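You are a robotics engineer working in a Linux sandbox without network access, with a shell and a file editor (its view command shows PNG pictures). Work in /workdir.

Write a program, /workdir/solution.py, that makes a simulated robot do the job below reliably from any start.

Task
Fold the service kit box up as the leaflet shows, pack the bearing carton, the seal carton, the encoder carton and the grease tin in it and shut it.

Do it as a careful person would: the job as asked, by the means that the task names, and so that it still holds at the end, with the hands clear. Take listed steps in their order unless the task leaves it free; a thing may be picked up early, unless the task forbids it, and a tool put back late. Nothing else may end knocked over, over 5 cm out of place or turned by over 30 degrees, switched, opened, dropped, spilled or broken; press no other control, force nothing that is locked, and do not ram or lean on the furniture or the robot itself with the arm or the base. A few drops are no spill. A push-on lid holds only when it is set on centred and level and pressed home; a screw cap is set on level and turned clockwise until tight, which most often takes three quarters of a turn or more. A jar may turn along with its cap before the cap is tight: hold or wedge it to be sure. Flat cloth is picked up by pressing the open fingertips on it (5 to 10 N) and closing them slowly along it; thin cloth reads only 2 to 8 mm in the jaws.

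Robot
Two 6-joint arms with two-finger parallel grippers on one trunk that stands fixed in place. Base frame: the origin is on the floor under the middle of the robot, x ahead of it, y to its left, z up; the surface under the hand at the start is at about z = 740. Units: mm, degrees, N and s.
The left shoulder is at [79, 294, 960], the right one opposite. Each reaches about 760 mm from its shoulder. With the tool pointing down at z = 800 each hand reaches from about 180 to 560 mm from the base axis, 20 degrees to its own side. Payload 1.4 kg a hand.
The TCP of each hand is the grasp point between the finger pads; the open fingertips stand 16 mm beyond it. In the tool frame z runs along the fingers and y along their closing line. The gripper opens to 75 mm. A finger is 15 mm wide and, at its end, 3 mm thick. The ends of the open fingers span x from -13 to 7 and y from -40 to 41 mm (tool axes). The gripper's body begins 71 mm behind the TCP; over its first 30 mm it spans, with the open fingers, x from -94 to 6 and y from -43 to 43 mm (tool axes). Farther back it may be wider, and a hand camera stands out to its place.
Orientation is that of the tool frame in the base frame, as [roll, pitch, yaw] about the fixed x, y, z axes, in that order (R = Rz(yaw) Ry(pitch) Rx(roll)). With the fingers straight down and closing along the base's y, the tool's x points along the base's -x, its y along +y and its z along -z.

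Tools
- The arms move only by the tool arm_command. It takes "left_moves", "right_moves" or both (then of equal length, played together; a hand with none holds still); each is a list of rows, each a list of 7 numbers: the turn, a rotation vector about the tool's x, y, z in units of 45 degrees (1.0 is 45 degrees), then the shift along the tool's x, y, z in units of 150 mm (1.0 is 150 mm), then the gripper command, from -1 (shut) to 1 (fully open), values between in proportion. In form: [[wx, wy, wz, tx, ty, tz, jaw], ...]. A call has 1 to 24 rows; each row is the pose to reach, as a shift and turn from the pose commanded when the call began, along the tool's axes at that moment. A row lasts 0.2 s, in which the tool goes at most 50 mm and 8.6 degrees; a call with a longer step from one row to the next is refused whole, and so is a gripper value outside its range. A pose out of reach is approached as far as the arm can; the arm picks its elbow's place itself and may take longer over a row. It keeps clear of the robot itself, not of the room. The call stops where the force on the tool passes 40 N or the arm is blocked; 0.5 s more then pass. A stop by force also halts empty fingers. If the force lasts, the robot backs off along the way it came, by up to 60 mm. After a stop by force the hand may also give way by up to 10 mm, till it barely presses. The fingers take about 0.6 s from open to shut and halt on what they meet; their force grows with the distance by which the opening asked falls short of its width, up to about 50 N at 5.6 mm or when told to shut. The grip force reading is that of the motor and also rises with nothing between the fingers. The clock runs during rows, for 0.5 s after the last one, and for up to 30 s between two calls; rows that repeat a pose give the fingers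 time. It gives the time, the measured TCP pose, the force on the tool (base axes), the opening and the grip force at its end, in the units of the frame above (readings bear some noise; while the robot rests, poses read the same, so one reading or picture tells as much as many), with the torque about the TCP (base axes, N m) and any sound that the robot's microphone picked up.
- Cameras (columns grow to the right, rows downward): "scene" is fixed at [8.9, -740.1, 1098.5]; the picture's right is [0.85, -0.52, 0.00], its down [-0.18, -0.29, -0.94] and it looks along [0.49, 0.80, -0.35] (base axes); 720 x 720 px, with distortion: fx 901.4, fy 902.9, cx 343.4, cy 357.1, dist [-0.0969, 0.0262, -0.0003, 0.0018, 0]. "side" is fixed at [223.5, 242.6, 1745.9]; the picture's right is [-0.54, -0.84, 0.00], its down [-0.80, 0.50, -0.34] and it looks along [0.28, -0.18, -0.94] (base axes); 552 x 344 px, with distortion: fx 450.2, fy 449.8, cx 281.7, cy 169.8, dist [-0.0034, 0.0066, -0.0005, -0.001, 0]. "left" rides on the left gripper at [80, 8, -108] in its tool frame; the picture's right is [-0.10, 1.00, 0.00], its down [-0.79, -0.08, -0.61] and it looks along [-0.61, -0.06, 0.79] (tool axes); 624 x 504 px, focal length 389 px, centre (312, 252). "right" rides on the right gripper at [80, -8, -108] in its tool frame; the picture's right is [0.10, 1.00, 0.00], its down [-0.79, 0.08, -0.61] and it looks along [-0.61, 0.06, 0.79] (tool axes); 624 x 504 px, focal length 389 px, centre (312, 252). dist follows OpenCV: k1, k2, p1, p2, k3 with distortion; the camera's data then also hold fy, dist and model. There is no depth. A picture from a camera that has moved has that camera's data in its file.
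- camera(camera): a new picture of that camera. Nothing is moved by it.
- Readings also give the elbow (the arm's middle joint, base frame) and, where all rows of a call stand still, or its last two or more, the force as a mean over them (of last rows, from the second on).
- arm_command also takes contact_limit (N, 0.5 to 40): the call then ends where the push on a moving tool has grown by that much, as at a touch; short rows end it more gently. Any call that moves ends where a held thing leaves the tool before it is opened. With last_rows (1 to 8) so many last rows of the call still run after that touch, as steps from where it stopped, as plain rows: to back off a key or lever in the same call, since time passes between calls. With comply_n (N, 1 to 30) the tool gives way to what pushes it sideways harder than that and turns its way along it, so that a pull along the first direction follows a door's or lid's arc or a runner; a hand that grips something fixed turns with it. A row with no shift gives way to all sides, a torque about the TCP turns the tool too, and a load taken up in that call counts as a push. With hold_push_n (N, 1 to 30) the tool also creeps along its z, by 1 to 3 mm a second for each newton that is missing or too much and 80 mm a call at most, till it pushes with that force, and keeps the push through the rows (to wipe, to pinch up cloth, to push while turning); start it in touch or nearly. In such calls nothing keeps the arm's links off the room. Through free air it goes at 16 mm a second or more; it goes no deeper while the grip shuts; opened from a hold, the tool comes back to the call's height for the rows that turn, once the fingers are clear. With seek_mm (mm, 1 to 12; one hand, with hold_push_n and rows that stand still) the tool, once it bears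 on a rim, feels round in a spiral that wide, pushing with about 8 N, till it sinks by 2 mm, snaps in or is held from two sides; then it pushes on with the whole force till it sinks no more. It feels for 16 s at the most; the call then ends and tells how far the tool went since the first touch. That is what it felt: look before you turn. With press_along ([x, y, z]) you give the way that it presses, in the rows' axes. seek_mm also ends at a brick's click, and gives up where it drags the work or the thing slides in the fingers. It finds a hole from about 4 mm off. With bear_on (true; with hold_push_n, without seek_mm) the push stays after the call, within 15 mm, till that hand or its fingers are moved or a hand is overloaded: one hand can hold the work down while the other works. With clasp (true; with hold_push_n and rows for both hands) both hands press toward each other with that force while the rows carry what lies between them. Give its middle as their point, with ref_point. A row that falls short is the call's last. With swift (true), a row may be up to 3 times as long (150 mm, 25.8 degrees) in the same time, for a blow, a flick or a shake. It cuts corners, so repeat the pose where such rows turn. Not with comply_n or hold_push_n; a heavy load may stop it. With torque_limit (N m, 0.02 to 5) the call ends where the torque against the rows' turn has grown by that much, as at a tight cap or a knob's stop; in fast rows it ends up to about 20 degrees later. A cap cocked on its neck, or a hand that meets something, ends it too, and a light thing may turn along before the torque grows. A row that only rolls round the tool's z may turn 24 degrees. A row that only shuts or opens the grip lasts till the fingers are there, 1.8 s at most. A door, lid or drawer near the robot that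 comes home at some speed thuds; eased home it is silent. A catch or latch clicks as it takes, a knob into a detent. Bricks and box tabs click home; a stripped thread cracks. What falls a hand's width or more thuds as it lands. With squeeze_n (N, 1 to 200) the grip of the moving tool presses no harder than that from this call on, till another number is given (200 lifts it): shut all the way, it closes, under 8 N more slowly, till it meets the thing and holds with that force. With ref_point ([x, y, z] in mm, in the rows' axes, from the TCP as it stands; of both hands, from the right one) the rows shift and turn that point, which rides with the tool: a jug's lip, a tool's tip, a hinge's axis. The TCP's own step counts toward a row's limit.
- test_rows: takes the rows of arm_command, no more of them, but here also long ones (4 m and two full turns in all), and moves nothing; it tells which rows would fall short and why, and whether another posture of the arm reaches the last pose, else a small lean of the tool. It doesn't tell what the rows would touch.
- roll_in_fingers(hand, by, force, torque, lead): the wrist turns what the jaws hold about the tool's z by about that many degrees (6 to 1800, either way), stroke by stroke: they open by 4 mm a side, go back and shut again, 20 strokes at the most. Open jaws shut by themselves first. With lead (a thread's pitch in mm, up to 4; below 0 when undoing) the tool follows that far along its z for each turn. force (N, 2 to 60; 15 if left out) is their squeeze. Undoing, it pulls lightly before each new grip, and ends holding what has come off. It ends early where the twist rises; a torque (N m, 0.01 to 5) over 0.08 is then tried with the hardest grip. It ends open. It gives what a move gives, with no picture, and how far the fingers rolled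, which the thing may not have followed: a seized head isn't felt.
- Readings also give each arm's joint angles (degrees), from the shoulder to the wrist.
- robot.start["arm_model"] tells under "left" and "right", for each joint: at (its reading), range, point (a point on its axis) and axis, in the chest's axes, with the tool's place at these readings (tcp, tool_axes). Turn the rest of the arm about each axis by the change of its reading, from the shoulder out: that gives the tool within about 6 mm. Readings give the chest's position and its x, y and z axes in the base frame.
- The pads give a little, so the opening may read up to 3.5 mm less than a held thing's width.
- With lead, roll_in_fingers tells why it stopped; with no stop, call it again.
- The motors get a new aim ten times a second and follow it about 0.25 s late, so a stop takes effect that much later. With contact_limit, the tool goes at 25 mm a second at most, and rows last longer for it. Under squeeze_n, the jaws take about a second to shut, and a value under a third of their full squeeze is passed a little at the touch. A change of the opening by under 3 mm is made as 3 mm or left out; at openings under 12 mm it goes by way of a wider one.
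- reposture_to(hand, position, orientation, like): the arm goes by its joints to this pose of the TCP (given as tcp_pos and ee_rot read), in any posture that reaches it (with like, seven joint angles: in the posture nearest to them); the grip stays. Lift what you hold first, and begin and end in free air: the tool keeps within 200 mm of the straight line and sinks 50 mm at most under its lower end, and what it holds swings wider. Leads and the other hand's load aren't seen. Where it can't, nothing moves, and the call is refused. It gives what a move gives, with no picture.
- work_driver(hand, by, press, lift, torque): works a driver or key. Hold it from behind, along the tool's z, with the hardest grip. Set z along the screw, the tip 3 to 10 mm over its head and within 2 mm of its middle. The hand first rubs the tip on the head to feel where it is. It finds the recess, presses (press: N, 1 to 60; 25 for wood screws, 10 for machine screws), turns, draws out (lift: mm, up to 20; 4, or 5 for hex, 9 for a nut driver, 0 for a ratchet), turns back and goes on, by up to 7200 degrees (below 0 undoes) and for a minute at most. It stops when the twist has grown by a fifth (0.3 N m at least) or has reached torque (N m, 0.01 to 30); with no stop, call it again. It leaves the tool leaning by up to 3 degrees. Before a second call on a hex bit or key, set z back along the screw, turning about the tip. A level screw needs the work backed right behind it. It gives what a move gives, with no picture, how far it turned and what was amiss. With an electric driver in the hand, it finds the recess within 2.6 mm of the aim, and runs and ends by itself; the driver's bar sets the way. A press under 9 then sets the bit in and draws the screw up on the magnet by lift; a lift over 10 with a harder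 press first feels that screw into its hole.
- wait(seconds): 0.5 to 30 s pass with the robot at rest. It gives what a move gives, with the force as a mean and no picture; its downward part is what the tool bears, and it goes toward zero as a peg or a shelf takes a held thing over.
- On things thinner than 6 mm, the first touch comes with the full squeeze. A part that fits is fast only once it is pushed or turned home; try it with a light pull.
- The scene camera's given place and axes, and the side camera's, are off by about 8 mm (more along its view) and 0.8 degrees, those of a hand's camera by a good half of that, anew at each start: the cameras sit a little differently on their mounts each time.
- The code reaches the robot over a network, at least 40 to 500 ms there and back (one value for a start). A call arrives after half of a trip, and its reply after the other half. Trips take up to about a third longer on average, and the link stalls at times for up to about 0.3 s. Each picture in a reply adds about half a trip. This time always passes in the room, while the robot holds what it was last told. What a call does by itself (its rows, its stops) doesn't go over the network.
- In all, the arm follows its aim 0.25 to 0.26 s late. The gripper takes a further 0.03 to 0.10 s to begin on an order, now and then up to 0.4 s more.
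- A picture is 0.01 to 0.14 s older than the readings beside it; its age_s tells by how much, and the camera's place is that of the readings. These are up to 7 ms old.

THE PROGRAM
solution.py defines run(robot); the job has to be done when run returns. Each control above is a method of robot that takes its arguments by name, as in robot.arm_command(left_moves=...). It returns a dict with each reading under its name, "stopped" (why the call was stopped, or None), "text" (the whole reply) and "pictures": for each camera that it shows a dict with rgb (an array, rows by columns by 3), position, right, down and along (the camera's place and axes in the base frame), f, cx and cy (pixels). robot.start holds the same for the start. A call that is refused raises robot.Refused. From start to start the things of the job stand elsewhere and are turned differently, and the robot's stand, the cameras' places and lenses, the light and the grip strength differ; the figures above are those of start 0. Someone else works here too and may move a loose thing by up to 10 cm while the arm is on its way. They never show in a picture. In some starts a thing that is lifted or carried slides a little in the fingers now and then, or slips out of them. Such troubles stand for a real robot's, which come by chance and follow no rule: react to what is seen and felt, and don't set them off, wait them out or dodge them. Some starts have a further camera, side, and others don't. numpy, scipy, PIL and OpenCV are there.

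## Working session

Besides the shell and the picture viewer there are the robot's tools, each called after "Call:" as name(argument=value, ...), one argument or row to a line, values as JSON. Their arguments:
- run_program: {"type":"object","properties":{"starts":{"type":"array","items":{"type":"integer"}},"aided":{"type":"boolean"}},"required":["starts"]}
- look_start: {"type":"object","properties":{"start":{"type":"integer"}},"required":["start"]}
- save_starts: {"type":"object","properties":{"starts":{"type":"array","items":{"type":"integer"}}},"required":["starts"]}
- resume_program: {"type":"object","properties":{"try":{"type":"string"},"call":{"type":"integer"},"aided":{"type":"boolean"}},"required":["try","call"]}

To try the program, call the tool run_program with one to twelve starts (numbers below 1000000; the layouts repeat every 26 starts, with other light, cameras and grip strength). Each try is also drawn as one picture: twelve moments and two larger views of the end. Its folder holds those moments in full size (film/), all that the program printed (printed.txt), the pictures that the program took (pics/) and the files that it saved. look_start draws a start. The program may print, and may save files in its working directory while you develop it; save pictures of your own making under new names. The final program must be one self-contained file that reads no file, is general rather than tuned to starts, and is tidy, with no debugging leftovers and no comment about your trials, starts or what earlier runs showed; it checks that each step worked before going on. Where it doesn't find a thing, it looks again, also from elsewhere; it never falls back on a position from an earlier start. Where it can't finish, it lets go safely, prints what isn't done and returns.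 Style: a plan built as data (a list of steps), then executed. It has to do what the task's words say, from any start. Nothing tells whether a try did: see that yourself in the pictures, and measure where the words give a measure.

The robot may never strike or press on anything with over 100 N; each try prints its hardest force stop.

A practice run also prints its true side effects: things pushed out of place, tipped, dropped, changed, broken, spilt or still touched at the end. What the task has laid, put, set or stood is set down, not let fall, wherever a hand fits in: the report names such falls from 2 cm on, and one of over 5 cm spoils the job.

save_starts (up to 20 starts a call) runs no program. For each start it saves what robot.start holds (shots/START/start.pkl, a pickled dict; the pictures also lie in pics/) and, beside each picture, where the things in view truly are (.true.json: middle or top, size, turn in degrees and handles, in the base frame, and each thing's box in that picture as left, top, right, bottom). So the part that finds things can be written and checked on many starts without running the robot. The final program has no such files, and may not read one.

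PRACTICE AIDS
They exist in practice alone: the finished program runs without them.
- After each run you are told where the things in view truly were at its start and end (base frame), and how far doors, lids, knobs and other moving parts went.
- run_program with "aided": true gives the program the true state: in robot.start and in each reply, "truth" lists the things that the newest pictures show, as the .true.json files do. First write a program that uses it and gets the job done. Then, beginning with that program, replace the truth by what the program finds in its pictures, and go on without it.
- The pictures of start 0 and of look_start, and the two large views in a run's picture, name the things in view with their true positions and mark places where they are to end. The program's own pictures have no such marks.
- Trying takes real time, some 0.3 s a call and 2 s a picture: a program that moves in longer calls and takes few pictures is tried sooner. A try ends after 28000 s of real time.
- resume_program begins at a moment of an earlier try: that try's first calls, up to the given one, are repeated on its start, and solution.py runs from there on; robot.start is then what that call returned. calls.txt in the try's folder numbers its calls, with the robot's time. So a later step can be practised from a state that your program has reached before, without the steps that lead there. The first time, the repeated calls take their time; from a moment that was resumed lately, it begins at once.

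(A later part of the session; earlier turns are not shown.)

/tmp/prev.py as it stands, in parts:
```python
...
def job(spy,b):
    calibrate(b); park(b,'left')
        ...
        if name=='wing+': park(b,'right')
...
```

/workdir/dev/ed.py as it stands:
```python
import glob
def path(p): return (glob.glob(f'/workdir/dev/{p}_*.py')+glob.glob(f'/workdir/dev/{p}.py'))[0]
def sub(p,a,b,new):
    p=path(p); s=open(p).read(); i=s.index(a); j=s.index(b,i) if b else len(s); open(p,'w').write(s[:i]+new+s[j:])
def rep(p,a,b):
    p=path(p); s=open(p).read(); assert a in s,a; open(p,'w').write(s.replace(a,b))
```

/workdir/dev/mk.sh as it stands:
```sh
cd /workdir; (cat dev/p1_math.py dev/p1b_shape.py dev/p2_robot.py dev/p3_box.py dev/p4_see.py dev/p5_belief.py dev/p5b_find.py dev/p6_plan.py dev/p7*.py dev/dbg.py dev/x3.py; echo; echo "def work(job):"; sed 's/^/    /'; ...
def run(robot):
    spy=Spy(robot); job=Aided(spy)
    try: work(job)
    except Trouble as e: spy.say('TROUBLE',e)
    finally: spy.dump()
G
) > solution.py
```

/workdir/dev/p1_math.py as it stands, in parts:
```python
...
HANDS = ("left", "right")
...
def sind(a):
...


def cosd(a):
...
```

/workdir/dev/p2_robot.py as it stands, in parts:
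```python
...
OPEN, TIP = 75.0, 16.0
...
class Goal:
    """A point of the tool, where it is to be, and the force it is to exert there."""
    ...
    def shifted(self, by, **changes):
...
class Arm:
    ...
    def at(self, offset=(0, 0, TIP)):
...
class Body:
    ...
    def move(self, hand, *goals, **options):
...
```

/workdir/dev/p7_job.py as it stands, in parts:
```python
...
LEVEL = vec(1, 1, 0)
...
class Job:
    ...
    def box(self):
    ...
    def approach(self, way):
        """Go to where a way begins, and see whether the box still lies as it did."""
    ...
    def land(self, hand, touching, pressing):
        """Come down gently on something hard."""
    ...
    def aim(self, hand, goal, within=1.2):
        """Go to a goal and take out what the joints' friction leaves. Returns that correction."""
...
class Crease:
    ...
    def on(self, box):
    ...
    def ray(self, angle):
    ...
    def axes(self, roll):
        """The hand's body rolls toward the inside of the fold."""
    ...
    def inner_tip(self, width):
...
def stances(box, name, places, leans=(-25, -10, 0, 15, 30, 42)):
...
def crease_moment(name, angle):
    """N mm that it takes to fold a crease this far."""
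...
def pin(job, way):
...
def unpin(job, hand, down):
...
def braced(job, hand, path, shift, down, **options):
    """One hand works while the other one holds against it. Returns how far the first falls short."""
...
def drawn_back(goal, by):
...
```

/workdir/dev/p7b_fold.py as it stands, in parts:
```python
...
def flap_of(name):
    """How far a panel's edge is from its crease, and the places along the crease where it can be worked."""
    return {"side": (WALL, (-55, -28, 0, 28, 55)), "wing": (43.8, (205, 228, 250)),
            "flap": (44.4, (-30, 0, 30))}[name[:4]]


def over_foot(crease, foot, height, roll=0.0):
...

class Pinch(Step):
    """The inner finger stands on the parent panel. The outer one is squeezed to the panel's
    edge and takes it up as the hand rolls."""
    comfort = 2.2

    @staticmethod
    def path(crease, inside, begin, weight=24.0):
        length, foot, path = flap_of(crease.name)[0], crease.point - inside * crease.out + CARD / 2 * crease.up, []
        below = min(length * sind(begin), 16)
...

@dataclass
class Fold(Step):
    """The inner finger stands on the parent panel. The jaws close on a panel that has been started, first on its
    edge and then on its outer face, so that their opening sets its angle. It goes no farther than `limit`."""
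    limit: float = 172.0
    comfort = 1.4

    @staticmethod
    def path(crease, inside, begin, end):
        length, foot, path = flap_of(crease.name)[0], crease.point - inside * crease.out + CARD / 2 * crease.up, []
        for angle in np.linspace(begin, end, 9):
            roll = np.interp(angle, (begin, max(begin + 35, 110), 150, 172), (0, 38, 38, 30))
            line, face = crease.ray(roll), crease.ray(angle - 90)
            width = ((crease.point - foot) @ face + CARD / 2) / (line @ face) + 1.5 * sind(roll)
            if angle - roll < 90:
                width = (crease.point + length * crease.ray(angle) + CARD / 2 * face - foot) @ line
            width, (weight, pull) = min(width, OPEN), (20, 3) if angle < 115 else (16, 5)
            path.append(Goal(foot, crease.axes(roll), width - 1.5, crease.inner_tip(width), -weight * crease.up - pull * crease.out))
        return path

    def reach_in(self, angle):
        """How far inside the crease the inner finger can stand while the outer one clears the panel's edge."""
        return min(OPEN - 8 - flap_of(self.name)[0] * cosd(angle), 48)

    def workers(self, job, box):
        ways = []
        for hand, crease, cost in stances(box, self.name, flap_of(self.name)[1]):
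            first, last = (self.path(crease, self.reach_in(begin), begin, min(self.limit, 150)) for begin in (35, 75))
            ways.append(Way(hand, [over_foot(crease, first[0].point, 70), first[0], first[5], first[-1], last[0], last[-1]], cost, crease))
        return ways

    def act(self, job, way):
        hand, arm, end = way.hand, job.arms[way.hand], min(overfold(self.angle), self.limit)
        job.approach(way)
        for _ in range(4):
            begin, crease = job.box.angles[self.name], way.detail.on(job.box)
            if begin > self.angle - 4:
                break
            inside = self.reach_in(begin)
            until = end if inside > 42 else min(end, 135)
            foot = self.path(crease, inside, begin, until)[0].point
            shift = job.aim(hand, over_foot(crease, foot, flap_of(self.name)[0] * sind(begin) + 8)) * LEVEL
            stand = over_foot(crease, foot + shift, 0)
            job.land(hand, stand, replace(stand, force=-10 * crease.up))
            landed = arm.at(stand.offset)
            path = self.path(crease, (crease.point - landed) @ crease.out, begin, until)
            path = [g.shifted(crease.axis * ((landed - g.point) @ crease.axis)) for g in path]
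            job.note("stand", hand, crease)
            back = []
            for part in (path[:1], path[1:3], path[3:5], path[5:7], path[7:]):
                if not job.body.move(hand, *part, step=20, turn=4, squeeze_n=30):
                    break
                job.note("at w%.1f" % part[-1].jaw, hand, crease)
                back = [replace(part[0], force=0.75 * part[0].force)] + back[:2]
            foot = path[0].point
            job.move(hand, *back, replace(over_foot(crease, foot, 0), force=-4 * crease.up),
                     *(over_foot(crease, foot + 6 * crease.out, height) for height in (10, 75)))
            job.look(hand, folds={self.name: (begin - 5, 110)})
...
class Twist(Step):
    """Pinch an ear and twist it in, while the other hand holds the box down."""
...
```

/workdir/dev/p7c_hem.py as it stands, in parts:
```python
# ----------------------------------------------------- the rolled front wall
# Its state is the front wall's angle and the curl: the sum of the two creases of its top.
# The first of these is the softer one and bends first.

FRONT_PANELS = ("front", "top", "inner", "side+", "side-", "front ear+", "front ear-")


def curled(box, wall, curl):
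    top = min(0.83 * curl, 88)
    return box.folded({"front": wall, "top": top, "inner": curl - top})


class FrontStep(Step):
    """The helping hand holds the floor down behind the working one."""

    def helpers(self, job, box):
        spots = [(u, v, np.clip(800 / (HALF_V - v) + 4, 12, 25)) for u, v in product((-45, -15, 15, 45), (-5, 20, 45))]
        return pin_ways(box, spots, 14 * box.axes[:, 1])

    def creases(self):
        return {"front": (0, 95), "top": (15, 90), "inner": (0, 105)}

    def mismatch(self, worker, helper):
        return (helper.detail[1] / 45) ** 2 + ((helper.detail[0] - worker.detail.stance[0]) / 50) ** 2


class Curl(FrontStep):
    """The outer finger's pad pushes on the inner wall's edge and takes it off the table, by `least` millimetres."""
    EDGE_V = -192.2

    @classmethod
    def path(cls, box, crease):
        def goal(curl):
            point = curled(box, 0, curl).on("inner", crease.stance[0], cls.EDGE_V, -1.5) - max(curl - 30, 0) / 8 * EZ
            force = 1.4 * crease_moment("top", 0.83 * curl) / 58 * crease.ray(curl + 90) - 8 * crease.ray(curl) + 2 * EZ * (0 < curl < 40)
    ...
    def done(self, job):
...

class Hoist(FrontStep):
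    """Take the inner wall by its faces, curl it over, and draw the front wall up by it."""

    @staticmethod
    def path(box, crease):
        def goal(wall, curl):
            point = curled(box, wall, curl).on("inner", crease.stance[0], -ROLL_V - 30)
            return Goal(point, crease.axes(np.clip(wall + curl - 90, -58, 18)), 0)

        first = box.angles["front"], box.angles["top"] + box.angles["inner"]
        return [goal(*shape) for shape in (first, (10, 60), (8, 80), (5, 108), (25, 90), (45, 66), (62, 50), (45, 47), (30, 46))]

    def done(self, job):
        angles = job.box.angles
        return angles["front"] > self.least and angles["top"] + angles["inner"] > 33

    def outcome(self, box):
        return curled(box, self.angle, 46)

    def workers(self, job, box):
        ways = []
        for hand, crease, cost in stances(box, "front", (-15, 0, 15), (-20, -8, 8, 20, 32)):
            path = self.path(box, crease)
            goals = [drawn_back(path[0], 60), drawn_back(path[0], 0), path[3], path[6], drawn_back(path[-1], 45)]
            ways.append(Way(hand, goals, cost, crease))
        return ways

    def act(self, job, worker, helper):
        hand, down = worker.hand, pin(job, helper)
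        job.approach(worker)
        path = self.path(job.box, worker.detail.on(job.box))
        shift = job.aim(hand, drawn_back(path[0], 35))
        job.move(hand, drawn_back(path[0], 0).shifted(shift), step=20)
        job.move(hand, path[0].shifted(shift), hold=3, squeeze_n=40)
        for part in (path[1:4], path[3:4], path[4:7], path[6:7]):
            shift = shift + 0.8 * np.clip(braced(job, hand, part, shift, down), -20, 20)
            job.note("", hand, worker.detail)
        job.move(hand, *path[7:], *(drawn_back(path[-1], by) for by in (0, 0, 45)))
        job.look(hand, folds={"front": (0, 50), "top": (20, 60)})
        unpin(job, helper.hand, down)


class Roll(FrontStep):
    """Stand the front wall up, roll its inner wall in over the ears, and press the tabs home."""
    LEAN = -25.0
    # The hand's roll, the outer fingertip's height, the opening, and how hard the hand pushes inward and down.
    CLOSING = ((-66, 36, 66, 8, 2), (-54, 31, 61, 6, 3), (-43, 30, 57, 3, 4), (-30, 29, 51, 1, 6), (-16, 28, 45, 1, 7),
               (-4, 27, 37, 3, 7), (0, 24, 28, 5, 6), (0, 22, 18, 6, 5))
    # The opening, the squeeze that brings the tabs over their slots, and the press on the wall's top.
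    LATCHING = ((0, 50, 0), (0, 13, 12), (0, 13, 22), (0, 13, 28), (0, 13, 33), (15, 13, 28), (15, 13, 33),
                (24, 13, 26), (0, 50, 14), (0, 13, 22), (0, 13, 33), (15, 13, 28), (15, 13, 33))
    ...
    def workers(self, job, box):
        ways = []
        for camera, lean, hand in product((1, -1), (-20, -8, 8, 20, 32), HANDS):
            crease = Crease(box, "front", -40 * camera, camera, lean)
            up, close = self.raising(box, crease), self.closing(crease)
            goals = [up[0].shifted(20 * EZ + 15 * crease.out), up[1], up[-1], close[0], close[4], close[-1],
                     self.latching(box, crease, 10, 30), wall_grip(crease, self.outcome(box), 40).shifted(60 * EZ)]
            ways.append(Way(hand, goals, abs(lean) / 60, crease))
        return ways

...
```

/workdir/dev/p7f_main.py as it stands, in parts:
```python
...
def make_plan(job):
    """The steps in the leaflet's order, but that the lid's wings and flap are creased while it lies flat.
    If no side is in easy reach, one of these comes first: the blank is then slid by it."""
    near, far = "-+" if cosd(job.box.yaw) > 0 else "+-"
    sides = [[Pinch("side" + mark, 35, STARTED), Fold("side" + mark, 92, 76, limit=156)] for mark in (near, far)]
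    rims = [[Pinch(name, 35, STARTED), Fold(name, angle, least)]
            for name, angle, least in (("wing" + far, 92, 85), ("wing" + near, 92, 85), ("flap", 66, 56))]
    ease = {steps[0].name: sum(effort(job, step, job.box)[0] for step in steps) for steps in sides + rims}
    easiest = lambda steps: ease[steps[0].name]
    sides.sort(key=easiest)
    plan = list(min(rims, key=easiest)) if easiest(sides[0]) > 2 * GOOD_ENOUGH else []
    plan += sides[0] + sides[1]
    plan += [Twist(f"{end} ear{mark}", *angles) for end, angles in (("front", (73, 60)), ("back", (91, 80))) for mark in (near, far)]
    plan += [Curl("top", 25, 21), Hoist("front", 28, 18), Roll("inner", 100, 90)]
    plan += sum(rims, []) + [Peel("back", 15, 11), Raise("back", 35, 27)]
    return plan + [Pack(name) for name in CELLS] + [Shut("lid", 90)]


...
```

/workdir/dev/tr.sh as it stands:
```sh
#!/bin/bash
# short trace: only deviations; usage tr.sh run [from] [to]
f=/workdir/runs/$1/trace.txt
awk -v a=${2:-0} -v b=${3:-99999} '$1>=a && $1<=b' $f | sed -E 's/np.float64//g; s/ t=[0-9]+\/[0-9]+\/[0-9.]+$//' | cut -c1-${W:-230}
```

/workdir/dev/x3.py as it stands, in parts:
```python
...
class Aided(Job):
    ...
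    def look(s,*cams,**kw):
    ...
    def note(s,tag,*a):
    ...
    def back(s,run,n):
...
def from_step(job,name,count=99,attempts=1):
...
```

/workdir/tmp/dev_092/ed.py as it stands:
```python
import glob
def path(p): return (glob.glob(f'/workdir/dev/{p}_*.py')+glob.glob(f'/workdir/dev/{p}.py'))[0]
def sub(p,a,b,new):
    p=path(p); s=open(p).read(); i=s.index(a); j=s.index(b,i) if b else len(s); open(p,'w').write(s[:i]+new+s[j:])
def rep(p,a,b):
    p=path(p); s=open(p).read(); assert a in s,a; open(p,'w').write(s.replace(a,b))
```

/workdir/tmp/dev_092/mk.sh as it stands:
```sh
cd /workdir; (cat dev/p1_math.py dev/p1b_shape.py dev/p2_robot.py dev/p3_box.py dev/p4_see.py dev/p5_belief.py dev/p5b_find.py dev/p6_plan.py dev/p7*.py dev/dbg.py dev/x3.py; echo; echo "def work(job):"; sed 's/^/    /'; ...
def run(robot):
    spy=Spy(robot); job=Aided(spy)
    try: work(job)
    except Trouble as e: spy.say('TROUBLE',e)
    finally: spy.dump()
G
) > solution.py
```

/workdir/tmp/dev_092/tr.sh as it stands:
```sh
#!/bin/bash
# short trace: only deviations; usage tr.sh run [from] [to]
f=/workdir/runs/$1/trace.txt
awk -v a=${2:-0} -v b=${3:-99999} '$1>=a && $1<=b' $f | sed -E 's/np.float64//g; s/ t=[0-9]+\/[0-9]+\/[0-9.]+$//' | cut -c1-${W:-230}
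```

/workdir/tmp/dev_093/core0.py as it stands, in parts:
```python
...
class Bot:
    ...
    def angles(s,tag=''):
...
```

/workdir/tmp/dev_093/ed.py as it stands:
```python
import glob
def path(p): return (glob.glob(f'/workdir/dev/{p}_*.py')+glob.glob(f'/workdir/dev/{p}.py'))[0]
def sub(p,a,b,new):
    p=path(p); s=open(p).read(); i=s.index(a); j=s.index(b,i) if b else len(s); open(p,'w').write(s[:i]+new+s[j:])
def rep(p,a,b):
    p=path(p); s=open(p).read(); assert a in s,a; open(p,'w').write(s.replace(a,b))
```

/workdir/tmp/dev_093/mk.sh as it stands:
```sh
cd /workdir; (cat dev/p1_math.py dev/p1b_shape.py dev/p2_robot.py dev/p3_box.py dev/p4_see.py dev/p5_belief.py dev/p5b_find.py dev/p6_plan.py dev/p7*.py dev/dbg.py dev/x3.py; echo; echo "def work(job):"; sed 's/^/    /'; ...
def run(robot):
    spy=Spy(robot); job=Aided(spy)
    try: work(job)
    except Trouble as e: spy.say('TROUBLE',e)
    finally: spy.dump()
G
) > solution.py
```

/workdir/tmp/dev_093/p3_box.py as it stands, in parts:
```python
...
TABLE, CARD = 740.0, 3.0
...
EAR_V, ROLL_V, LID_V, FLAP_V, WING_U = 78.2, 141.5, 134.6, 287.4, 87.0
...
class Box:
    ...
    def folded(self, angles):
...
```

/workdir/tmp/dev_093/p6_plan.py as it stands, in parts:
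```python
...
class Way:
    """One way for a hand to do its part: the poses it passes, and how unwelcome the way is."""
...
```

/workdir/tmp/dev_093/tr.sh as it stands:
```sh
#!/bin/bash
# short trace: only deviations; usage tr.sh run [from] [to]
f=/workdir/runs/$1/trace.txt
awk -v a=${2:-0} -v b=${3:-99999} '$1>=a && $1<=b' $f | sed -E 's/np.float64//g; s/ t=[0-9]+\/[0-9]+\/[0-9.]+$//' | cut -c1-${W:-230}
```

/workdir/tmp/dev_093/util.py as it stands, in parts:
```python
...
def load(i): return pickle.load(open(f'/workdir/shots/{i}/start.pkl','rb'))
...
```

```bash
cd /workdir/dev; python3 - <<'EOF'
from ed import *
rep('p7b','''            "flap": (44.4, (-30, 0, 30))}[name[:4]]''','''            "flap": (44.4, (-30, 0, 30)), "inne": (50.7, (-14, 0, 14))}[name[:4]]''')
sub('p7b','class Pinch(Step):','@dataclass\nclass Fold(Step):','''@dataclass
class Pinch(Step):
    """The inner finger stands on the parent panel, `seat` inside the crease at the most. The outer one
    is squeezed to the panel's edge and takes it up as the hand rolls, by `roll` at the most."""
    roll: float = 40.0
    seat: float = OPEN
    comfort = 2.2

    def path(self, crease, inside, begin, weight=24.0):
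        length, foot, path = flap_of(crease.name)[0], crease.point - inside * crease.out + CARD / 2 * crease.up, []
        below = min(length * sind(begin), 16)
        for angle in np.arange(begin, 100, 5):
            span = crease.point + length * crease.ray(angle) - CARD / 2 * crease.ray(angle + 90) - foot
            width = math.sqrt(span @ span - below ** 2)
            roll = math.degrees(math.atan2(span @ crease.up, span @ crease.out) - math.atan2(below, width))
            lift = crease_moment(crease.name, angle - 0.7 * begin) / length * crease.ray(angle + 90)
            if roll < self.roll:
                path.append(Goal(foot, crease.axes(roll), 0, crease.inner_tip(width), -weight * crease.up, np.cross(span, lift) / 1000))
        return [replace(path[0], moment=np.cross(12 * crease.out, path[0].force) / 1000)] + path[1:]

    def workers(self, job, box):
        (length, places), ways = flap_of(self.name), []
        for hand, crease, cost in stances(box, self.name, places):
            inside = OPEN - length - 7
            path = [replace(g, jaw=length + 10) for g in self.path(crease, min(inside, self.seat), 10)]
            over = [over_foot(crease, crease.point - inside * crease.out, height, -2.3) for height in (70, CARD / 2)]
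            ways.append(Way(hand, over + path[:2] + path[-1:], cost, crease))
        return ways

    def lift(self, job, hand, crease, begin):
        """From where the outer finger has met the edge. The jaws draw the inner finger to its seat and no farther."""
        arm, reach = job.arms[hand], flap_of(self.name)[0] * cosd(begin)
        inside = arm.width - reach
        shift = (arm.at(crease.inner_tip(arm.width)) - crease.point + inside * crease.out) * LEVEL
        path = [goal.shifted(shift) for goal in self.path(crease, min(inside, self.seat), begin)]
        if inside > self.seat:
            path[:4] = [replace(goal, jaw=reach + self.seat - 3.5) for goal in path[:4]]
            job.move(hand, replace(path[0], force=path[0].force / 2 - 3 * crease.out), step=6, hold=4, squeeze_n=18)
            job.note("seat", hand, crease)
        job.move(hand, path[0], step=12)
        for part in (path[:1], path[1:4], path[4:7], path[7:]):
            if part and not job.body.move(hand, *part, turn=6, step=30, squeeze_n=18):
                break
            job.note("roll", hand, crease)

    def act(self, job, way):
        hand, arm, length = way.hand, job.arms[way.hand], flap_of(self.name)[0]
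        job.approach(way)
        for _ in range(5):
            if self.done(job):
                break
            begin, crease = max(job.box.angles[self.name], 0), way.detail.on(job.box)
            foot = self.path(crease, OPEN - length * cosd(begin) - 7, begin)[0].point
            shift = job.aim(hand, over_foot(crease, foot, 8 + length * sind(begin), -2.3)) * LEVEL
            stand = over_foot(crease, foot + shift, 0, -2.3)
            both = replace(stand, force=-13 * crease.up, moment=np.cross(25 * crease.out, -13 * crease.up) / 1000)
            job.land(hand, stand, both)
            job.move(hand, replace(both, jaw=0, offset=crease.inner_tip(OPEN - 10), force=both.force - 2 * crease.out), hold=2, squeeze_n=5)
            job.note("touch", hand, crease)
            if arm.width > length * cosd(begin) + min(self.seat - 2, 3):
                self.lift(job, hand, crease, begin)
            foot = arm.at(crease.inner_tip(arm.width))
            job.move(hand, replace(over_foot(crease, foot, 0, 15), force=-5 * crease.up), *(over_foot(crease, foot, h) for h in (8, 70)))
            job.look(hand, folds={self.name: (begin - 5, 80)})


''')
sub('p7c','# Its state is','FRONT_PANELS =','''# The ears stand higher than the wall while the sides still lean out. The inner wall is therefore
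# creased beforehand: it then comes over them like a hook, and does not push them into the box.

''')
sub('p7c','def curled(','class FrontStep','')
sub('p7c','class Curl(FrontStep):','class Roll(FrontStep):','''class Hoist(FrontStep):
    """Take the inner wall by its faces and draw the front wall up by it."""

    @staticmethod
    def path(box, crease):
        def goal(wall):
            point = box.folded({"front": wall}).on("inner", crease.stance[0], -ROLL_V - 30)
            return Goal(point, crease.axes(np.clip(wall + box.angles["top"] + box.angles["inner"] - 90, -58, 18)), 0)

        return [goal(wall) for wall in (*np.linspace(box.angles["front"], 62, 5), 45, 30)]

    def workers(self, job, box):
        ways = []
        for hand, crease, cost in stances(box, "front", (-15, 0, 15), (-20, -8, 8, 20, 32)):
            path = self.path(box, crease)
            goals = [drawn_back(path[0], 60), drawn_back(path[0], 0), path[2], path[4], drawn_back(path[-1], 45)]
            ways.append(Way(hand, goals, cost, crease))
        return ways

    def act(self, job, worker, helper):
        hand, down = worker.hand, pin(job, helper)
        job.approach(worker)
        path = self.path(job.box, worker.detail.on(job.box))
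        shift = job.aim(hand, drawn_back(path[0], 35))
        job.move(hand, drawn_back(path[0], 0).shifted(shift), step=20)
        job.move(hand, path[0].shifted(shift), hold=3, squeeze_n=40)
        for part in (path[1:3], path[3:5], path[4:5]):
            shift = shift + 0.8 * np.clip(braced(job, hand, part, shift, down), -20, 20)
            job.note("", hand, worker.detail)
        job.move(hand, *path[5:], *(drawn_back(path[-1], by) for by in (0, 0, 45)))
        job.look(hand, folds={"front": (0, 50), "inner": (20, 70)})
        unpin(job, helper.hand, down)


''')
rep('p7c','''{"front": (0, 95), "top": (15, 90), "inner": (0, 105)}''','''{"front": (0, 95), "top": (0, 90), "inner": (30, 105)}''')
rep('p7c','''product((1, -1), (-20, -8, 8, 20, 32), HANDS)''','''product((1, -1), (-8, 0, 8, 20, 32), HANDS)''')
sub('p7f','    plan += sides[0] + sides[1]','    plan += sum(rims','''    plan += sides[0] + sides[1] + [Pinch("inner", 50, 42, roll=52, seat=1)]
    plan += [Twist(f"{end} ear{mark}", 91, 80) for end in ("front", "back") for mark in (near, far)]
    plan += [Hoist("front", 28, 18), Roll("inner", 100, 90)]
''')
EOF
cd ..; cat > tmp/body.txt <<'EOF'
job.back('094_start17',226)
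from_step(job,'pinch inner',7,2)
EOF
bash dev/mk.sh < tmp/body.txt; python3 -c "import solution"; sed -n 1,22p dev/p7f_main.py
```

```text
# ----------------------------------------------------------------- the plan

ATTEMPTS = 5


def make_plan(job):
    """The steps in the leaflet's order, but that the lid's wings and flap are creased while it lies flat.
    If no side is in easy reach, one of these comes first: the blank is then slid by it."""
    near, far = "-+" if cosd(job.box.yaw) > 0 else "+-"
    sides = [[Pinch("side" + mark, 35, STARTED), Fold("side" + mark, 92, 76, limit=156)] for mark in (near, far)]
    rims = [[Pinch(name, 35, STARTED), Fold(name, angle, least)]
            for name, angle, least in (("wing" + far, 92, 85), ("wing" + near, 92, 85), ("flap", 66, 56))]
    ease = {steps[0].name: sum(effort(job, step, job.box)[0] for step in steps) for steps in sides + rims}
    easiest = lambda steps: ease[steps[0].name]
    sides.sort(key=easiest)
    plan = list(min(rims, key=easiest)) if easiest(sides[0]) > 2 * GOOD_ENOUGH else []
    plan += sides[0] + sides[1] + [Pinch("inner", 50, 42, roll=52, seat=1)]
    plan += [Twist(f"{end} ear{mark}", 91, 80) for end in ("front", "back") for mark in (near, far)]
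    plan += [Hoist("front", 28, 18), Roll("inner", 100, 90)]
    plan += sum(rims, []) + [Peel("back", 15, 11), Raise("back", 35, 27)]
```

Call:
resume_program(
  try="094_start17",
  call=226,
  aided=true,
)

```text
start 17: the program ran to its end; ended at 809 s after 206 calls; force stops 0; side effects: sk box inner is still touched; picture: runs/096_start17/film.png
truly, at the start (base frame, mm): service kit box middle [391.0, -77.0, 741.0], turned 0.0 degrees; bearing carton middle [302.0, -438.0, 748.0], turned 109.0 degrees; service kit box inside top [391.0, -75.0, 743.0], turned 0.0 degrees; seal carton middle [438.0, -441.0, 748.0], turned -105.0 degrees; encoder carton middle [551.0, 367.0, 749.0], turned 67.0 degrees; grease tin middle [265.0, 311.0, 749.0], turned 45.0 degrees; service kit box left back ear middle [273.0, 31.0, 741.0], turned to 0.0 degrees (shut 90.0, open 0.0); service kit box left lid wing middle [284.0, 138.0, 741.0], turned to 0.0 degrees (shut 90.0, open 0.0); service kit box back wall middle [391.0, 31.0, 741.0], turned to -0.0 degrees (shut 90.0, open 0.0); service kit box left side middle [272.0, -76.0, 741.0], turned to 0.0 degrees (shut 90.0, open 0.0); service kit box lid middle [391.0, 134.0, 741.0], turned to 0.0 degrees (shut 90.0, open 0.0); service kit box left front ear middle [272.0, -184.0, 741.0], turned to -0.0 degrees (shut 90.0, open 0.0); service kit box front wall middle [390.0, -185.0, 741.0], turned to -0.0 degrees (shut 90.0, open 0.0); service kit box wall top middle [390.0, -215.0, 741.0], turned to -0.0 degrees (shut 90.0, open 0.0); service kit box inner wall middle [390.0, -244.0, 741.0], turned to -0.0 degrees (shut 90.0, open 0.0); service kit box lid flap middle [391.0, 233.0, 741.0], turned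 to 0.0 degrees (shut 90.0, open 0.0)
truly, at the end (base frame, mm): service kit box middle [356.0, -81.0, 741.0], turned 0.0 degrees; bearing carton middle [302.0, -438.0, 748.0], turned 109.0 degrees; service kit box inside top [356.0, -80.0, 743.0], turned 0.0 degrees; seal carton middle [438.0, -441.0, 748.0], turned -105.0 degrees; encoder carton middle [551.0, 367.0, 749.0], turned 67.0 degrees; grease tin middle [265.0, 311.0, 749.0], turned 45.0 degrees; service kit box inner wall middle [356.0, -141.0, 814.0], turned to 57.3 degrees (shut 90.0, open 0.0); service kit box wall top middle [356.0, -164.0, 798.0], turned to 4.5 degrees (shut 90.0, open 0.0); service kit box left front ear middle [286.0, -159.0, 775.0], turned to 90.6 degrees (shut 90.0, open 0.0); service kit box front wall middle [356.0, -163.0, 768.0], turned to 89.2 degrees (shut 90.0, open 0.0); service kit box left side middle [258.0, -81.0, 767.0], turned to 75.1 degrees (shut 90.0, open 0.0); service kit box right front ear middle [428.0, -158.0, 776.0], turned to 93.5 degrees (shut 90.0, open 0.0); service kit box right side middle [456.0, -82.0, 767.0], turned to 72.4 degrees (shut 90.0, open 0.0); service kit box left back ear middle [279.0, 17.0, 773.0], turned to 45.9 degrees (shut 90.0, open 0.0); service kit box right back ear middle [428.0, -5.0, 776.0], turned to 92.7 degrees (shut 90.0, open 0.0); service kit box back wall middle [357.0, 27.0, 742.0], turned to 0.0 degrees (shut 90.0, open 0.0)
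truly, parts that move: service kit box left back ear turns from 90 (shut) to 0 (open) degrees: 0 at the start, -0.6 to 155.1 on the way, 45.9 at the end; service kit box left lid wing turns from 90 (shut) to 0 (open) degrees: 0 at the start, 0 to 0.1 on the way, 0.1 at the end; service kit box back wall turns from 90 (shut) to 0 (open) degrees: -0 at the start, -3.4 to 0.6 on the way, 0 at the end; service kit box left side turns from 90 (shut) to 0 (open) degrees: 0 at the start, 0 to 92.1 on the way, 75.1 at the end; service kit box lid turns from 90 (shut) to 0 (open) degrees: 0 at the start, -0.2 to 2.6 on the way, -0 at the end; service kit box left front ear turns from 90 (shut) to 0 (open) degrees: -0 at the start, -0.6 to 156.6 on the way, 90.6 at the end; service kit box front wall turns from 90 (shut) to 0 (open) degrees: -0 at the start, -0.3 to 98.2 on the way, 89.2 at the end; service kit box wall top turns from 90 (shut) to 0 (open) degrees: -0 at the start, -0.9 to 12.8 on the way, 4.5 at the end
hoist front: the left arm has no clear way back
roll inner: the fingertip has slipped over the wall's top
```

```bash
cd /workdir; cat > dev/t.sh <<'EOF'
#!/bin/bash
# compact raw trace: t.sh run from to [drop-regex]
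W=400 bash /workdir/dev/tr.sh $1 $2 $3 | sed -E "s/ (${4:-lbe|rbe|be[-+]|llw|rlw|lf|w[-+]|fl})=-?[0-9]+(\([-+0-9]+\))?//g; s/, /,/g; s/ +/ /g" | cut -c1-${C:-150}
EOF
bash dev/br.sh 096_start17; bash dev/t.sh 096_start17 226 262 'ls|rs|s[-+]';  n=$(grep "== hoist" runs/096_start17/trace.txt | head -1 | cut -d' ' -f1); bash dev/t.sh 096_start17 $n 440
```

```text
 {226 awkward pinch inner 20.0 to [355. -80.] 0.0} @351,-77,0  t=360
240 pinch inner  (R,(0,1,15),1.2) -> 18 33 43 @350,-81,0  t=437
290 twist front ear-  (R,((-1,0),16,25),2.1),(L,(-45,(160.0)),0.2) -> 89/78 @351,-80,-0  t=471
307 twist front ear+  (R,((1,15),16,0),2.1),(L,(-45,(160.0)),0.3) -> 89(+3)/72 @352,-81,0  t=525
324 twist back ear-  (L,((-1,0),16,25),3.5),(R,(45,(-160.0)),0.4) -> 88(-4)/77 @353,-79,-0  t=566
341 twist back ear+  (L,((1,0),16,0),2.9),(R,(0,(-160.0)),0.3) -> 84/69 106(-61)/66 {367 HELPED back ear+} @352,-82,1 be+=106(-61) t=642
368 hoist front  (R,(-15,1,-8),2.1),(L,(-15,20),0.7) -> {368 TROUBLE hoist front the left arm has no clear way back} {369 ! left hand out of reach, approached as far as the arm can: row 4 (row 4: joint 4 at its en} 0/0/43(+3) {381 HELPED back ear+} @350,-81,0 be+=93(+13) t=672
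381 hoist front  (R,(-15,1,-8),1.9),(L,(-15,20),0.7) -> 28/42(+5) @349,-83,0 in=42(+5) t=730
399 roll inner  (R,(-40,1,0),3.5),(L,(-15,20),1.9) -> {428 TROUBLE roll inner the fingertip has slipped over the wall's top} {431 ! left hand out of reach, approached as far as the arm can: row 13 (row 13: joint 4 at its } {432 TROUBLE the left arm was stopped on its way} @351,-84,0  t=776
226 awkward pinch inner 20.0 to [355. -80.] 0.0
226 slide right side+ (-35,1,15) 0.1
228 look r [[2,-1,0]] [(121,0)] box 316,-59,-18 d(-7,3,1.2) 
240 look rs [[4,-4,-1]] [(117,0),(226,0)] box 351,-77,0 d(-7,3,0.2) 
240 == pinch inner [('right',(0,1,15),1.2)]
242 look r [[3,0,0]] [(73,0)] box 350,-77,0 d(-8,3,0.1) 
249 touch out (54,-5) in (-16,-2) ph-3 w70 S4 [-2,-2,15] 25mm 4° | [0,0,0] @358,-82,0
250 seat out (54,-5) in (-4,-2) ph-4 w57 S0 [-2,0,14] 25mm 4° | [0,0,0] @358,-83,0
252 roll out (54,-6) in (5,-3) ph-3 w49 S12 [-2,0,26] 53mm 9° | [0,-1,0] @358,-84,0
253 roll out (51,6) in (3,-3) ph11 w49 S10 [-2,-2,26] 49mm 9° | [-1,-1,0] iw=12 @358,-84,0
254 roll out (45,18) in (2,-2) ph25 w48 S15 [0,-2,23] 46mm 7° | [0,1,0] wt=2 iw=27 @358,-84,0
255 roll out (31,34) in (1,-1) ph51 w46 S17 [8,-1,19] 62mm 13° | [-1,0,0] wt=2 iw=52 @358,-84,0
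258 look r in [[-1,3,0]] [(58,1),(256,1)] box 351,-80,0 d(-7,3,0.3) in=18 
368 CHECKPOINT 368
368 == hoist front [('right',(-15,1,-8),2.1),('left','(-15,20)',0.7)]
368 TROUBLE hoist front the left arm has no clear way back
369 ! left hand out of reach,approached as far as the arm can: row 4 (row 4: joint 4 at its end (1 is at the shoulder); short by 18.0 mm and 5.0 degre
381 look sslr fr,to,in [[-1,-2,2],[1,0,0]] [(343,4),(626,0),(92,0),(120,11)] box 350,-81,0 d(-7,3,0.4) s-=77 s+=66 fe-=89(-3) fe+=89 in=43(+3) 
381 HELPED back ear+
381 == hoist front [('right',(-15,1,-8),1.9),('left','(-15,20)',0.7)]
384 look l [[2,1,0]] [(139,0)] box 349,-82,0 d(-8,2,0.3) s-=77 s+=66 fe-=89 fe+=89 in=43 
387 look r [[-3,2,0]] [(100,0)] box 350,-84,1 d(-7,0,0.6) s-=77 s+=66 fe-=89 fe+=89 in=43 
393 out (63,48) in (61,48) ph-14 w2 S34 [-2,-1,-3] 8mm 1° | [0,0,16] ls=77 lfe=89 fw=18 wt=4 iw=54 rfe=89 rs=66 @357,-84,0
394 out (21,81) in (19,81) ph16 w2 S34 [-5,-2,-4] 6mm 1° | [0,0,15] ls=77 lfe=89 fw=59 wt=3 iw=44 rfe=89 rs=66 @357,-84,0
395 out (22,82) in (19,81) ph16 w2 S34 [-4,-2,-4] 6mm 1° | [0,1,15] ls=77 lfe=89 fw=60 wt=3 iw=44 rfe=89 rs=66 @357,-84,0
398 look r fr,in [[1,-1,0]] [(155,0),(307,0)] box 349,-83,0 d(-8,1,0.5) s-=77 s+=66 fe-=89 fe+=89 fr=28 in=42(+5) 
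399 CHECKPOINT 399
399 == roll inner [('right',(-40,1,0),3.5),('left','(-15,20)',1.9)]
401 look l [[0,2,-1]] [(72,0)] box 349,-84,0 d(-8,-0,0.4) s-=77 s+=66 fe-=89 fe+=89 fr=28 in=42(+5) 
404 look r [[-1,0,0]] [(156,2)] box 351,-84,0 d(-6,-0,0.2) s-=77 s+=66 fe-=89 fe+=89 fr=28 in=42(+4) 
408 out (40,15) in (5,81) ph-62 w75 S0 [1,-2,0] 4mm 1° | [2,0,15] ls=77 lfe=89 fw=28 iw=42 rfe=89 rs=66 @357,-84,0
409 out (36,22) in (2,89) ph-63 w75 S0 [2,-2,-4] 8mm 2° | [0,1,16] ls=77 lfe=89 fw=34 iw=42 rfe=89 rs=66 @357,-84,0
410 out (31,30) in (-2,97) ph-64 w75 S0 [0,0,-2] 11mm 3° | [0,2,13] ls=77 lfe=89 fw=44 iw=42 rfe=89 rs=66 @357,-84,0
411 out (27,33) in (-5,101) ph-65 w75 S0 [0,-2,-4] 14mm 4° | [-2,4,14] ls=77 lfe=89 fw=50 iw=42 rfe=89 rs=66 @357,-84,0
412 out (23,37) in (-7,105) ph-66 w75 S0 [1,-3,-4] 16mm 4° | [-4,4,13] ls=77 lfe=89 fw=56 iw=42 rfe=89 rs=66 @357,-84,0
413 out (20,39) in (-10,107) ph-66 w75 S0 [-1,0,0] 16mm 4° | [-4,5,15] ls=77 lfe=89 fw=61 iw=42 rfe=89 rs=66 @357,-84,0
414 out (16,41) in (-14,110) ph-66 w75 S0 [2,-4,-2] 15mm 4° | [0,4,14] ls=77 lfe=89 fw=66 iw=42 rfe=89 rs=66 @357,-84,0
415 out (10,43) in (-19,112) ph-67 w75 S0 [2,-5,0] 13mm 4° | [0,5,13] ls=77 lfe=89 fw=74 iw=42 rfe=89 rs=66 @357,-84,0
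416 out (6,43) in (-23,112) ph-67 w75 S0 [2,-6,-3] 12mm 3° | [0,4,13] ls=77 lfe=89 fw=79 iw=42 rfe=89 rs=66 @357,-84,0
416 CHECKPOINT 416
417 w66 out (-1,42) in (-27,103) ph-67 w66 S0 [2,-4,0] 9mm 3° | [2,5,12] ls=77 lfe=89 fw=88 iw=42 rfe=91 rs=66 @357,-84,0
418 w66 out (-1,42) in (-27,102) ph-67 w66 S1 [1,-4,0] 6mm 2° | [1,6,13] ls=77 lfe=89 fw=88 iw=42 rfe=91 rs=66 @357,-84,0
419 w66 out (-0,39) in (-27,100) ph-66 w66 S1 [-1,-2,0] 5mm 2° | [2,3,12] ls=77 lfe=89 fw=88 iw=42 rfe=90 rs=66 @357,-84,0
420 w61 out (1,32) in (-34,82) ph-55 w60 S0 [2,-1,0] 4mm 1° | [-1,5,14] ls=77 lfe=89 fw=85 wt=4 iw=57 rfe=91 rs=67 @357,-84,0
421 w57 out (1,33) in (-41,73) ph-44 w58 S2 [4,-2,2] 15mm 4° | [-2,4,17] ls=77 lfe=89 fw=89 wt=5 iw=63 rfe=100 rs=68 @357,-84,0
422 w51 out (-4,36) in (-47,64) ph-33 w52 S3 [-2,2,8] 33mm 8° | [0,2,15] ls=75 lfe=123 fw=97 wt=6 iw=66 rfe=115 rs=71 @357,-84,0
423 w51 out (-6,35) in (-49,63) ph-32 w52 S3 [-3,0,10] 37mm 9° | [-1,3,14] ls=74 lfe=124 fw=97 wt=7 iw=66 rfe=117 rs=72 @357,-84,0
424 w51 out (-4,34) in (-48,62) ph-32 w52 S4 [1,2,11] 41mm 10° | [0,1,14] ls=73 lfe=121 fw=97 wt=7 iw=68 rfe=117 rs=72 @357,-84,0
425 w45 out (-8,44) in (-50,59) ph-20 w45 S2 [0,-2,23] 54mm 12° | [0,1,13] ls=72 lfe=123 fw=98 wt=10 iw=67 rfe=120 rs=74 @357,-84,0
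426 w45 out (-8,43) in (-51,58) ph-19 w45 S4 [-1,-4,27] 62mm 13° | [-1,1,13] ls=73 lfe=124 fw=98 wt=11 iw=67 rfe=122 rs=74 @357,-84,0
427 w45 out (-7,40) in (-50,55) ph-19 w45 S4 [-2,-3,30] 67mm 15° | [-1,1,14] ls=74 lfe=125 fw=98 wt=13 iw=67 rfe=123 rs=75 @357,-84,0
428 w37 out (-10,48) in (-50,52) ph-5 w40 S21 [-4,-3,38] 70mm 12° | [-1,2,13] ls=75 lfe=128 fw=98 wt=9 iw=72 rfe=132 rs=74 @357,-84,0
428 TROUBLE roll inner the fingertip has slipped over the wall's top
431 ! left hand out of reach,approached as far as the arm can: row 13 (row 13: joint 4 at its end (1 is at the shoulder); short by 7.0 mm and 2.0 degr
432 TROUBLE the left arm was stopped on its way
```

```bash
cd /workdir; cat > tmp/t7.py <<'EOF'
import sys,pickle
for run in sys.argv[1:]:
    L=pickle.load(open(f'runs/{run}/log.pkl','rb')); M={}; E={}
    for n,name,r,_ in L:
        for t in r.get('truth') or []:
            if 'now' in t:
                k=t['name'].replace('service kit box','').strip(); M[k]=max(M.get(k,0),t['now']); E[k]=t['now']
    print(run,' '.join('%s=%.0f'%(''.join(w[0] for w in k.split()),v) for k,v in M.items()))
EOF
python3 tmp/t7.py 092_start16 093_start6 093_start16 094_start1 094_start3; n=$(grep "== fold side" runs/094_start1/trace.txt | head -1 | cut -d' ' -f1); bash dev/t.sh 094_start1 $n $((n+42)) | grep -v look;  n=$(grep "== fold wing" runs/092_start16/trace.txt | tail -1 | cut -d' ' -f1); bash dev/t.sh 092_start16 $n $((n+50)) 'ls|rs|lfe|rfe|lbe|rbe|fw|wt|iw' | grep -v look
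```

```text
092_start16 ls=136 lfe=157 fw=93 l=93 wt=81 lf=128 lbe=163 iw=112 rlw=171 llw=157 bw=90 rs=137 rbe=156 rfe=157
093_start6 iw=109 wt=89 lfe=156 fw=95 rbe=162 rlw=0 ls=141 rs=139 rfe=157 bw=1 l=1 lbe=157 llw=0 lf=0
093_start16 ls=140 lfe=156 fw=96 l=3 wt=96 lf=0 lbe=164 iw=109 rlw=0 llw=0 bw=1 rs=140 rbe=161 rfe=158
094_start1 rlw=0 l=0 rbe=0 bw=0 lfe=0 lf=0 ls=140 fw=0 wt=12 iw=73 rfe=0 rs=139 llw=0 lbe=0
094_start3 fw=0 wt=24 iw=131 llw=0 rfe=0 lfe=0 l=0 lf=0 lbe=1 rs=138 ls=138 bw=0 rbe=0 rlw=0
78 CHECKPOINT 78
78 == fold side- [('left',(0,1,15),1.2)]
86 stand out (51,3) in (-24,3) ph0 w75 S0 [-1,0,11] 40mm 6° | [0,1,-2] ls=38 @360,-58,17
87 at w65.6 out (42,1) in (-24,1) ph-0 w66 S3 [-4,0,20] 71mm 10° | [-2,0,-1] ls=40 @359,-59,17
88 at w57.6 out (32,13) in (-25,2) ph11 w58 S0 [-5,0,19] 71mm 9° | [0,1,-1] ls=64 @359,-59,17
89 at w47.0 out (18,21) in (-24,2) ph24 w46 S0 [-8,2,21] 77mm 10° | [-2,0,-1] ls=87 @359,-59,17
90 at w34.0 out (2,23) in (-24,3) ph37 w33 S0 [-6,0,19] 87mm 12° | [-1,-1,0] ls=111 @359,-59,17
91 at w17.3 out (-11,14) in (-24,4) ph37 w17 S1 [3,-8,14] 78mm 12° | [0,1,0] ls=131 @360,-58,17
99 stand out (30,3) in (-45,3) ph-0 w75 S0 [-2,3,10] 40mm 6° | [-1,0,-2] ls=65 @360,-58,17
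100 at w67.0 out (21,1) in (-46,2) ph-1 w67 S0 [-3,0,19] 73mm 10° | [-1,0,-1] ls=66 @359,-59,17
101 at w61.1 out (10,21) in (-47,3) ph17 w60 S0 [-4,-1,19] 73mm 9° | [-1,0,-1] ls=90 @359,-59,17
102 at w50.3 out (-7,32) in (-47,4) ph36 w49 S0 [-6,1,19] 86mm 11° | [0,0,0] ls=113 @359,-59,17
103 at w32.8 out (-21,23) in (-47,4) ph37 w32 S0 [-10,1,15] 78mm 10° | [0,1,-1] ls=133 @359,-58,17
104 at w20.7 out (-24,20) in (-41,7) ph37 w21 S6 [-3,-3,16] 82mm 13° | [-1,0,0] lfe=-6 ls=140 @359,-58,17
112 stand out (28,3) in (-47,2) ph0 w75 S0 [-2,2,11] 40mm 6° | [-1,0,0] ls=73 @359,-58,17
113 at w62.6 out (15,0) in (-46,1) ph-1 w62 S0 [-4,0,20] 72mm 10° | [0,0,0] ls=74 @359,-58,17
114 at w59.4 out (6,22) in (-48,2) ph20 w58 S0 [-4,0,19] 74mm 9° | [-1,0,0] ls=96 @359,-58,17
115 at w48.6 out (-11,31) in (-48,3) ph37 w47 S0 [-4,-2,19] 85mm 11° | [-1,0,0] ls=117 @359,-58,17
116 at w33.4 out (-22,23) in (-48,3) ph36 w33 S0 [-9,0,16] 77mm 10° | [-2,0,-2] ls=134 @359,-58,17
117 at w21.8 out (-26,20) in (-44,6) ph37 w23 S6 [0,-5,14] 80mm 13° | [-1,0,0] lfe=-6 ls=140 @360,-57,17
120 CHECKPOINT 120
120 == pinch side+ [('left',(55,-1,15),2.0)]
529 == fold wing- [('left',(250,1,30),0.8)]
535 stand out (29,-2) in (-45,-2) ph0 w75 S0 [-2,2,8] 26mm 5° | [0,0,-1] llw=85 rlw=89 @365,-83,-1
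536 at w49.9 out (4,-4) in (-45,-3) ph-1 w50 S0 [-3,0,15] 37mm 8° | [1,1,0] llw=88 rlw=89 @364,-83,0
537 at w47.8 out (-0,14) in (-46,-2) ph19 w49 S0 [-4,0,17] 31mm 6° | [0,0,-1] llw=105 rlw=89 @364,-83,0
538 at w39.9 out (-17,24) in (-48,0) ph38 w39 S0 [-3,-1,11] 43mm 10° | [-1,0,-1] llw=126 rlw=89 @364,-83,0
539 at w29.7 out (-23,17) in (-45,0) ph38 w28 S0 [-4,0,11] 45mm 10° | [0,0,-2] llw=142 rlw=89 @364,-83,0
540 at w19.5 out (-29,11) in (-43,0) ph36 w18 S0 [4,0,9] 45mm 11° | [0,0,0] llw=157 rlw=89 @365,-83,-1
543 CHECKPOINT 543
543 == pinch flap [('left',(-30,-1,0),0.4)]
549 touch out (47,-4) in (-22,-1) ph-2 w69 S3 [2,0,10] 17mm 2° | [0,0,1] llw=87 rlw=89 @365,-81,-1
551 roll out (32,26) in (-16,-1) ph30 w54 S4 [2,0,20] 37mm 4° | [1,1,0] llw=87 lf=44 rlw=89 @365,-82,-1
559 touch out (45,-4) in (-25,-1) ph-2 w70 S3 [0,2,11] 18mm 3° | [0,0,-1] llw=87 lf=18 rlw=89 @365,-82,-1
561 roll out (20,26) in (-11,-0) ph40 w40 S4 [3,4,18] 48mm 9° | [-1,0,0] llw=87 lf=67 rlw=89 @366,-90,0
564 CHECKPOINT 564
564 == fold flap [('left',(0,-1,15),0.4)]
570 stand out (46,-2) in (-29,-2) ph0 w75 S0 [0,-2,8] 25mm 5° | [0,0,-1] llw=87 lf=34 rlw=89 @366,-92,0
571 at w65.0 out (36,-3) in (-30,-2) ph-1 w66 S4 [-2,4,18] 42mm 7° | [0,0,0] llw=87 lf=36 rlw=89 @366,-91,0
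572 at w59.2 out (29,8) in (-29,-2) ph10 w59 S0 [-1,5,18] 38mm 6° | [1,0,0] llw=87 lf=55 rlw=89 @366,-91,0
573 at w51.4 out (20,17) in (-29,-2) ph21 w52 S0 [-2,8,18] 40mm 7° | [0,0,0] llw=87 lf=75 rlw=89 @365,-91,0
574 at w41.8 out (7,20) in (-28,-1) ph31 w41 S0 [0,6,16] 48mm 9° | [1,0,0] llw=87 lf=96 rlw=89 @365,-91,0
575 at w29.0 out (-8,16) in (-29,0) ph37 w27 S0 [3,7,12] 50mm 10° | [-1,0,-1] llw=87 lf=117 rlw=89 @365,-93,0
```

```bash
cd /workdir; grep -l -E "[lr]s=1(4[3-9]|[5-7][0-9])" runs/*/trace.txt runs/*/printed.txt 2>/dev/null | head; grep -h -o -E "[lr]s=1(4[1-9]|[5-7][0-9])" runs/*/trace.txt runs/*/printed.txt 2>/dev/null | sort | uniq -c; grep -h -E "[lr]s=1(4[1-9]|[5-7][0-9])" runs/0[0-7]*/trace.txt runs/0[0-7]*/printed.txt 2>/dev/null | cut -c1-170 | head -20; ls runs | wc -l; ls runs/096_start17
```

```text
      1 ls=141
      2 rs=141
      4 rs=142
56 look rs=141 rbe=-9 rfe=-9 box [387.0, -77.0, 741.0] -2.0 0 t=97/48
56    to 159 w19.7 out (-24,13) in (-40,0) ph37 w21 S6 [1, -1, 17] 100mm 20° | [0, 0, -1] rs=141 rbe=-9 rfe=-9 [387.0, -77.0, 741.0] -2.0
64 look rs=142 rbe=-11 rfe=-11 box [387.0, -76.0, 741.0] -2.0 0 t=109/56
64    to 163 w17.9 out (-24,13) in (-39,2) ph36 w19 S6 [2, -2, 16] 102mm 21° | [1, 0, -1] rs=142 rbe=-11 rfe=-11 [387.0, -76.0, 741.0] -2.0
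54    to 171 w11.5 out (-32,14) in (-42,8) ph33 w12 S6 [4, -3, 17] 91mm 18° | [0, -1, 0] rbe=-10 rs=142 rfe=-10 [365.0, -84.0, 741.0] -12.0
61    to 172 w10.9 out (-36,12) in (-46,6) ph32 w12 S7 [4, -4, 16] 87mm 18° | [1, -1, 0] rbe=-10 rs=142 rfe=-10 [356.0, -77.0, 741.0] -14.0
109
calls.txt
ck_290.pkl
ck_307.pkl
ck_324.pkl
ck_341.pkl
ck_368.pkl
ck_399.pkl
ck_416.pkl
film
film.png
log.pkl
look_227.pkl
look_238.pkl
look_241.pkl
look_256.pkl
look_272.pkl
look_288.pkl
look_291.pkl
look_294.pkl
look_304.pkl
look_308.pkl
look_311.pkl
look_321.pkl
look_325.pkl
look_328.pkl
look_338.pkl
look_342.pkl
look_345.pkl
look_355.pkl
look_365.pkl
look_377.pkl
look_383.pkl
look_386.pkl
look_396.pkl
look_400.pkl
look_403.pkl
pics
printed.txt
solution.py
trace.txt
```

```bash
cd /workdir/dev; cp -r ../dev ../tmp/dev_096; python3 - <<'EOF'
from ed import *
rep('p7b','''            width, (weight, pull) = min(width, OPEN), (20, 3) if angle < 115 else (16, 5)
''','''            width, (weight, pull) = min(width, OPEN), (20, 3) if angle < 115 else (16, 5)
            if angle > 136 and "side" in crease.name:
                weight, pull = 27, 8
''')
rep('p7b','''for part in (path[:1], path[1:3], path[3:5], path[5:7], path[7:]):''','''for part in (path[:1], path[1:3], path[3:5], path[5:7], path[7:8], path[8:], path[8:]):''')
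rep('p7f','92, 76, limit=156','92, 86, limit=165')
EOF
cd ..; cat > tmp/body.txt <<'EOF'
job.back('094_start1',78)
from_step(job,'fold side-',1,1)
EOF
bash dev/mk.sh < tmp/body.txt; python3 -c "import solution"
```

```text
(no output)
```

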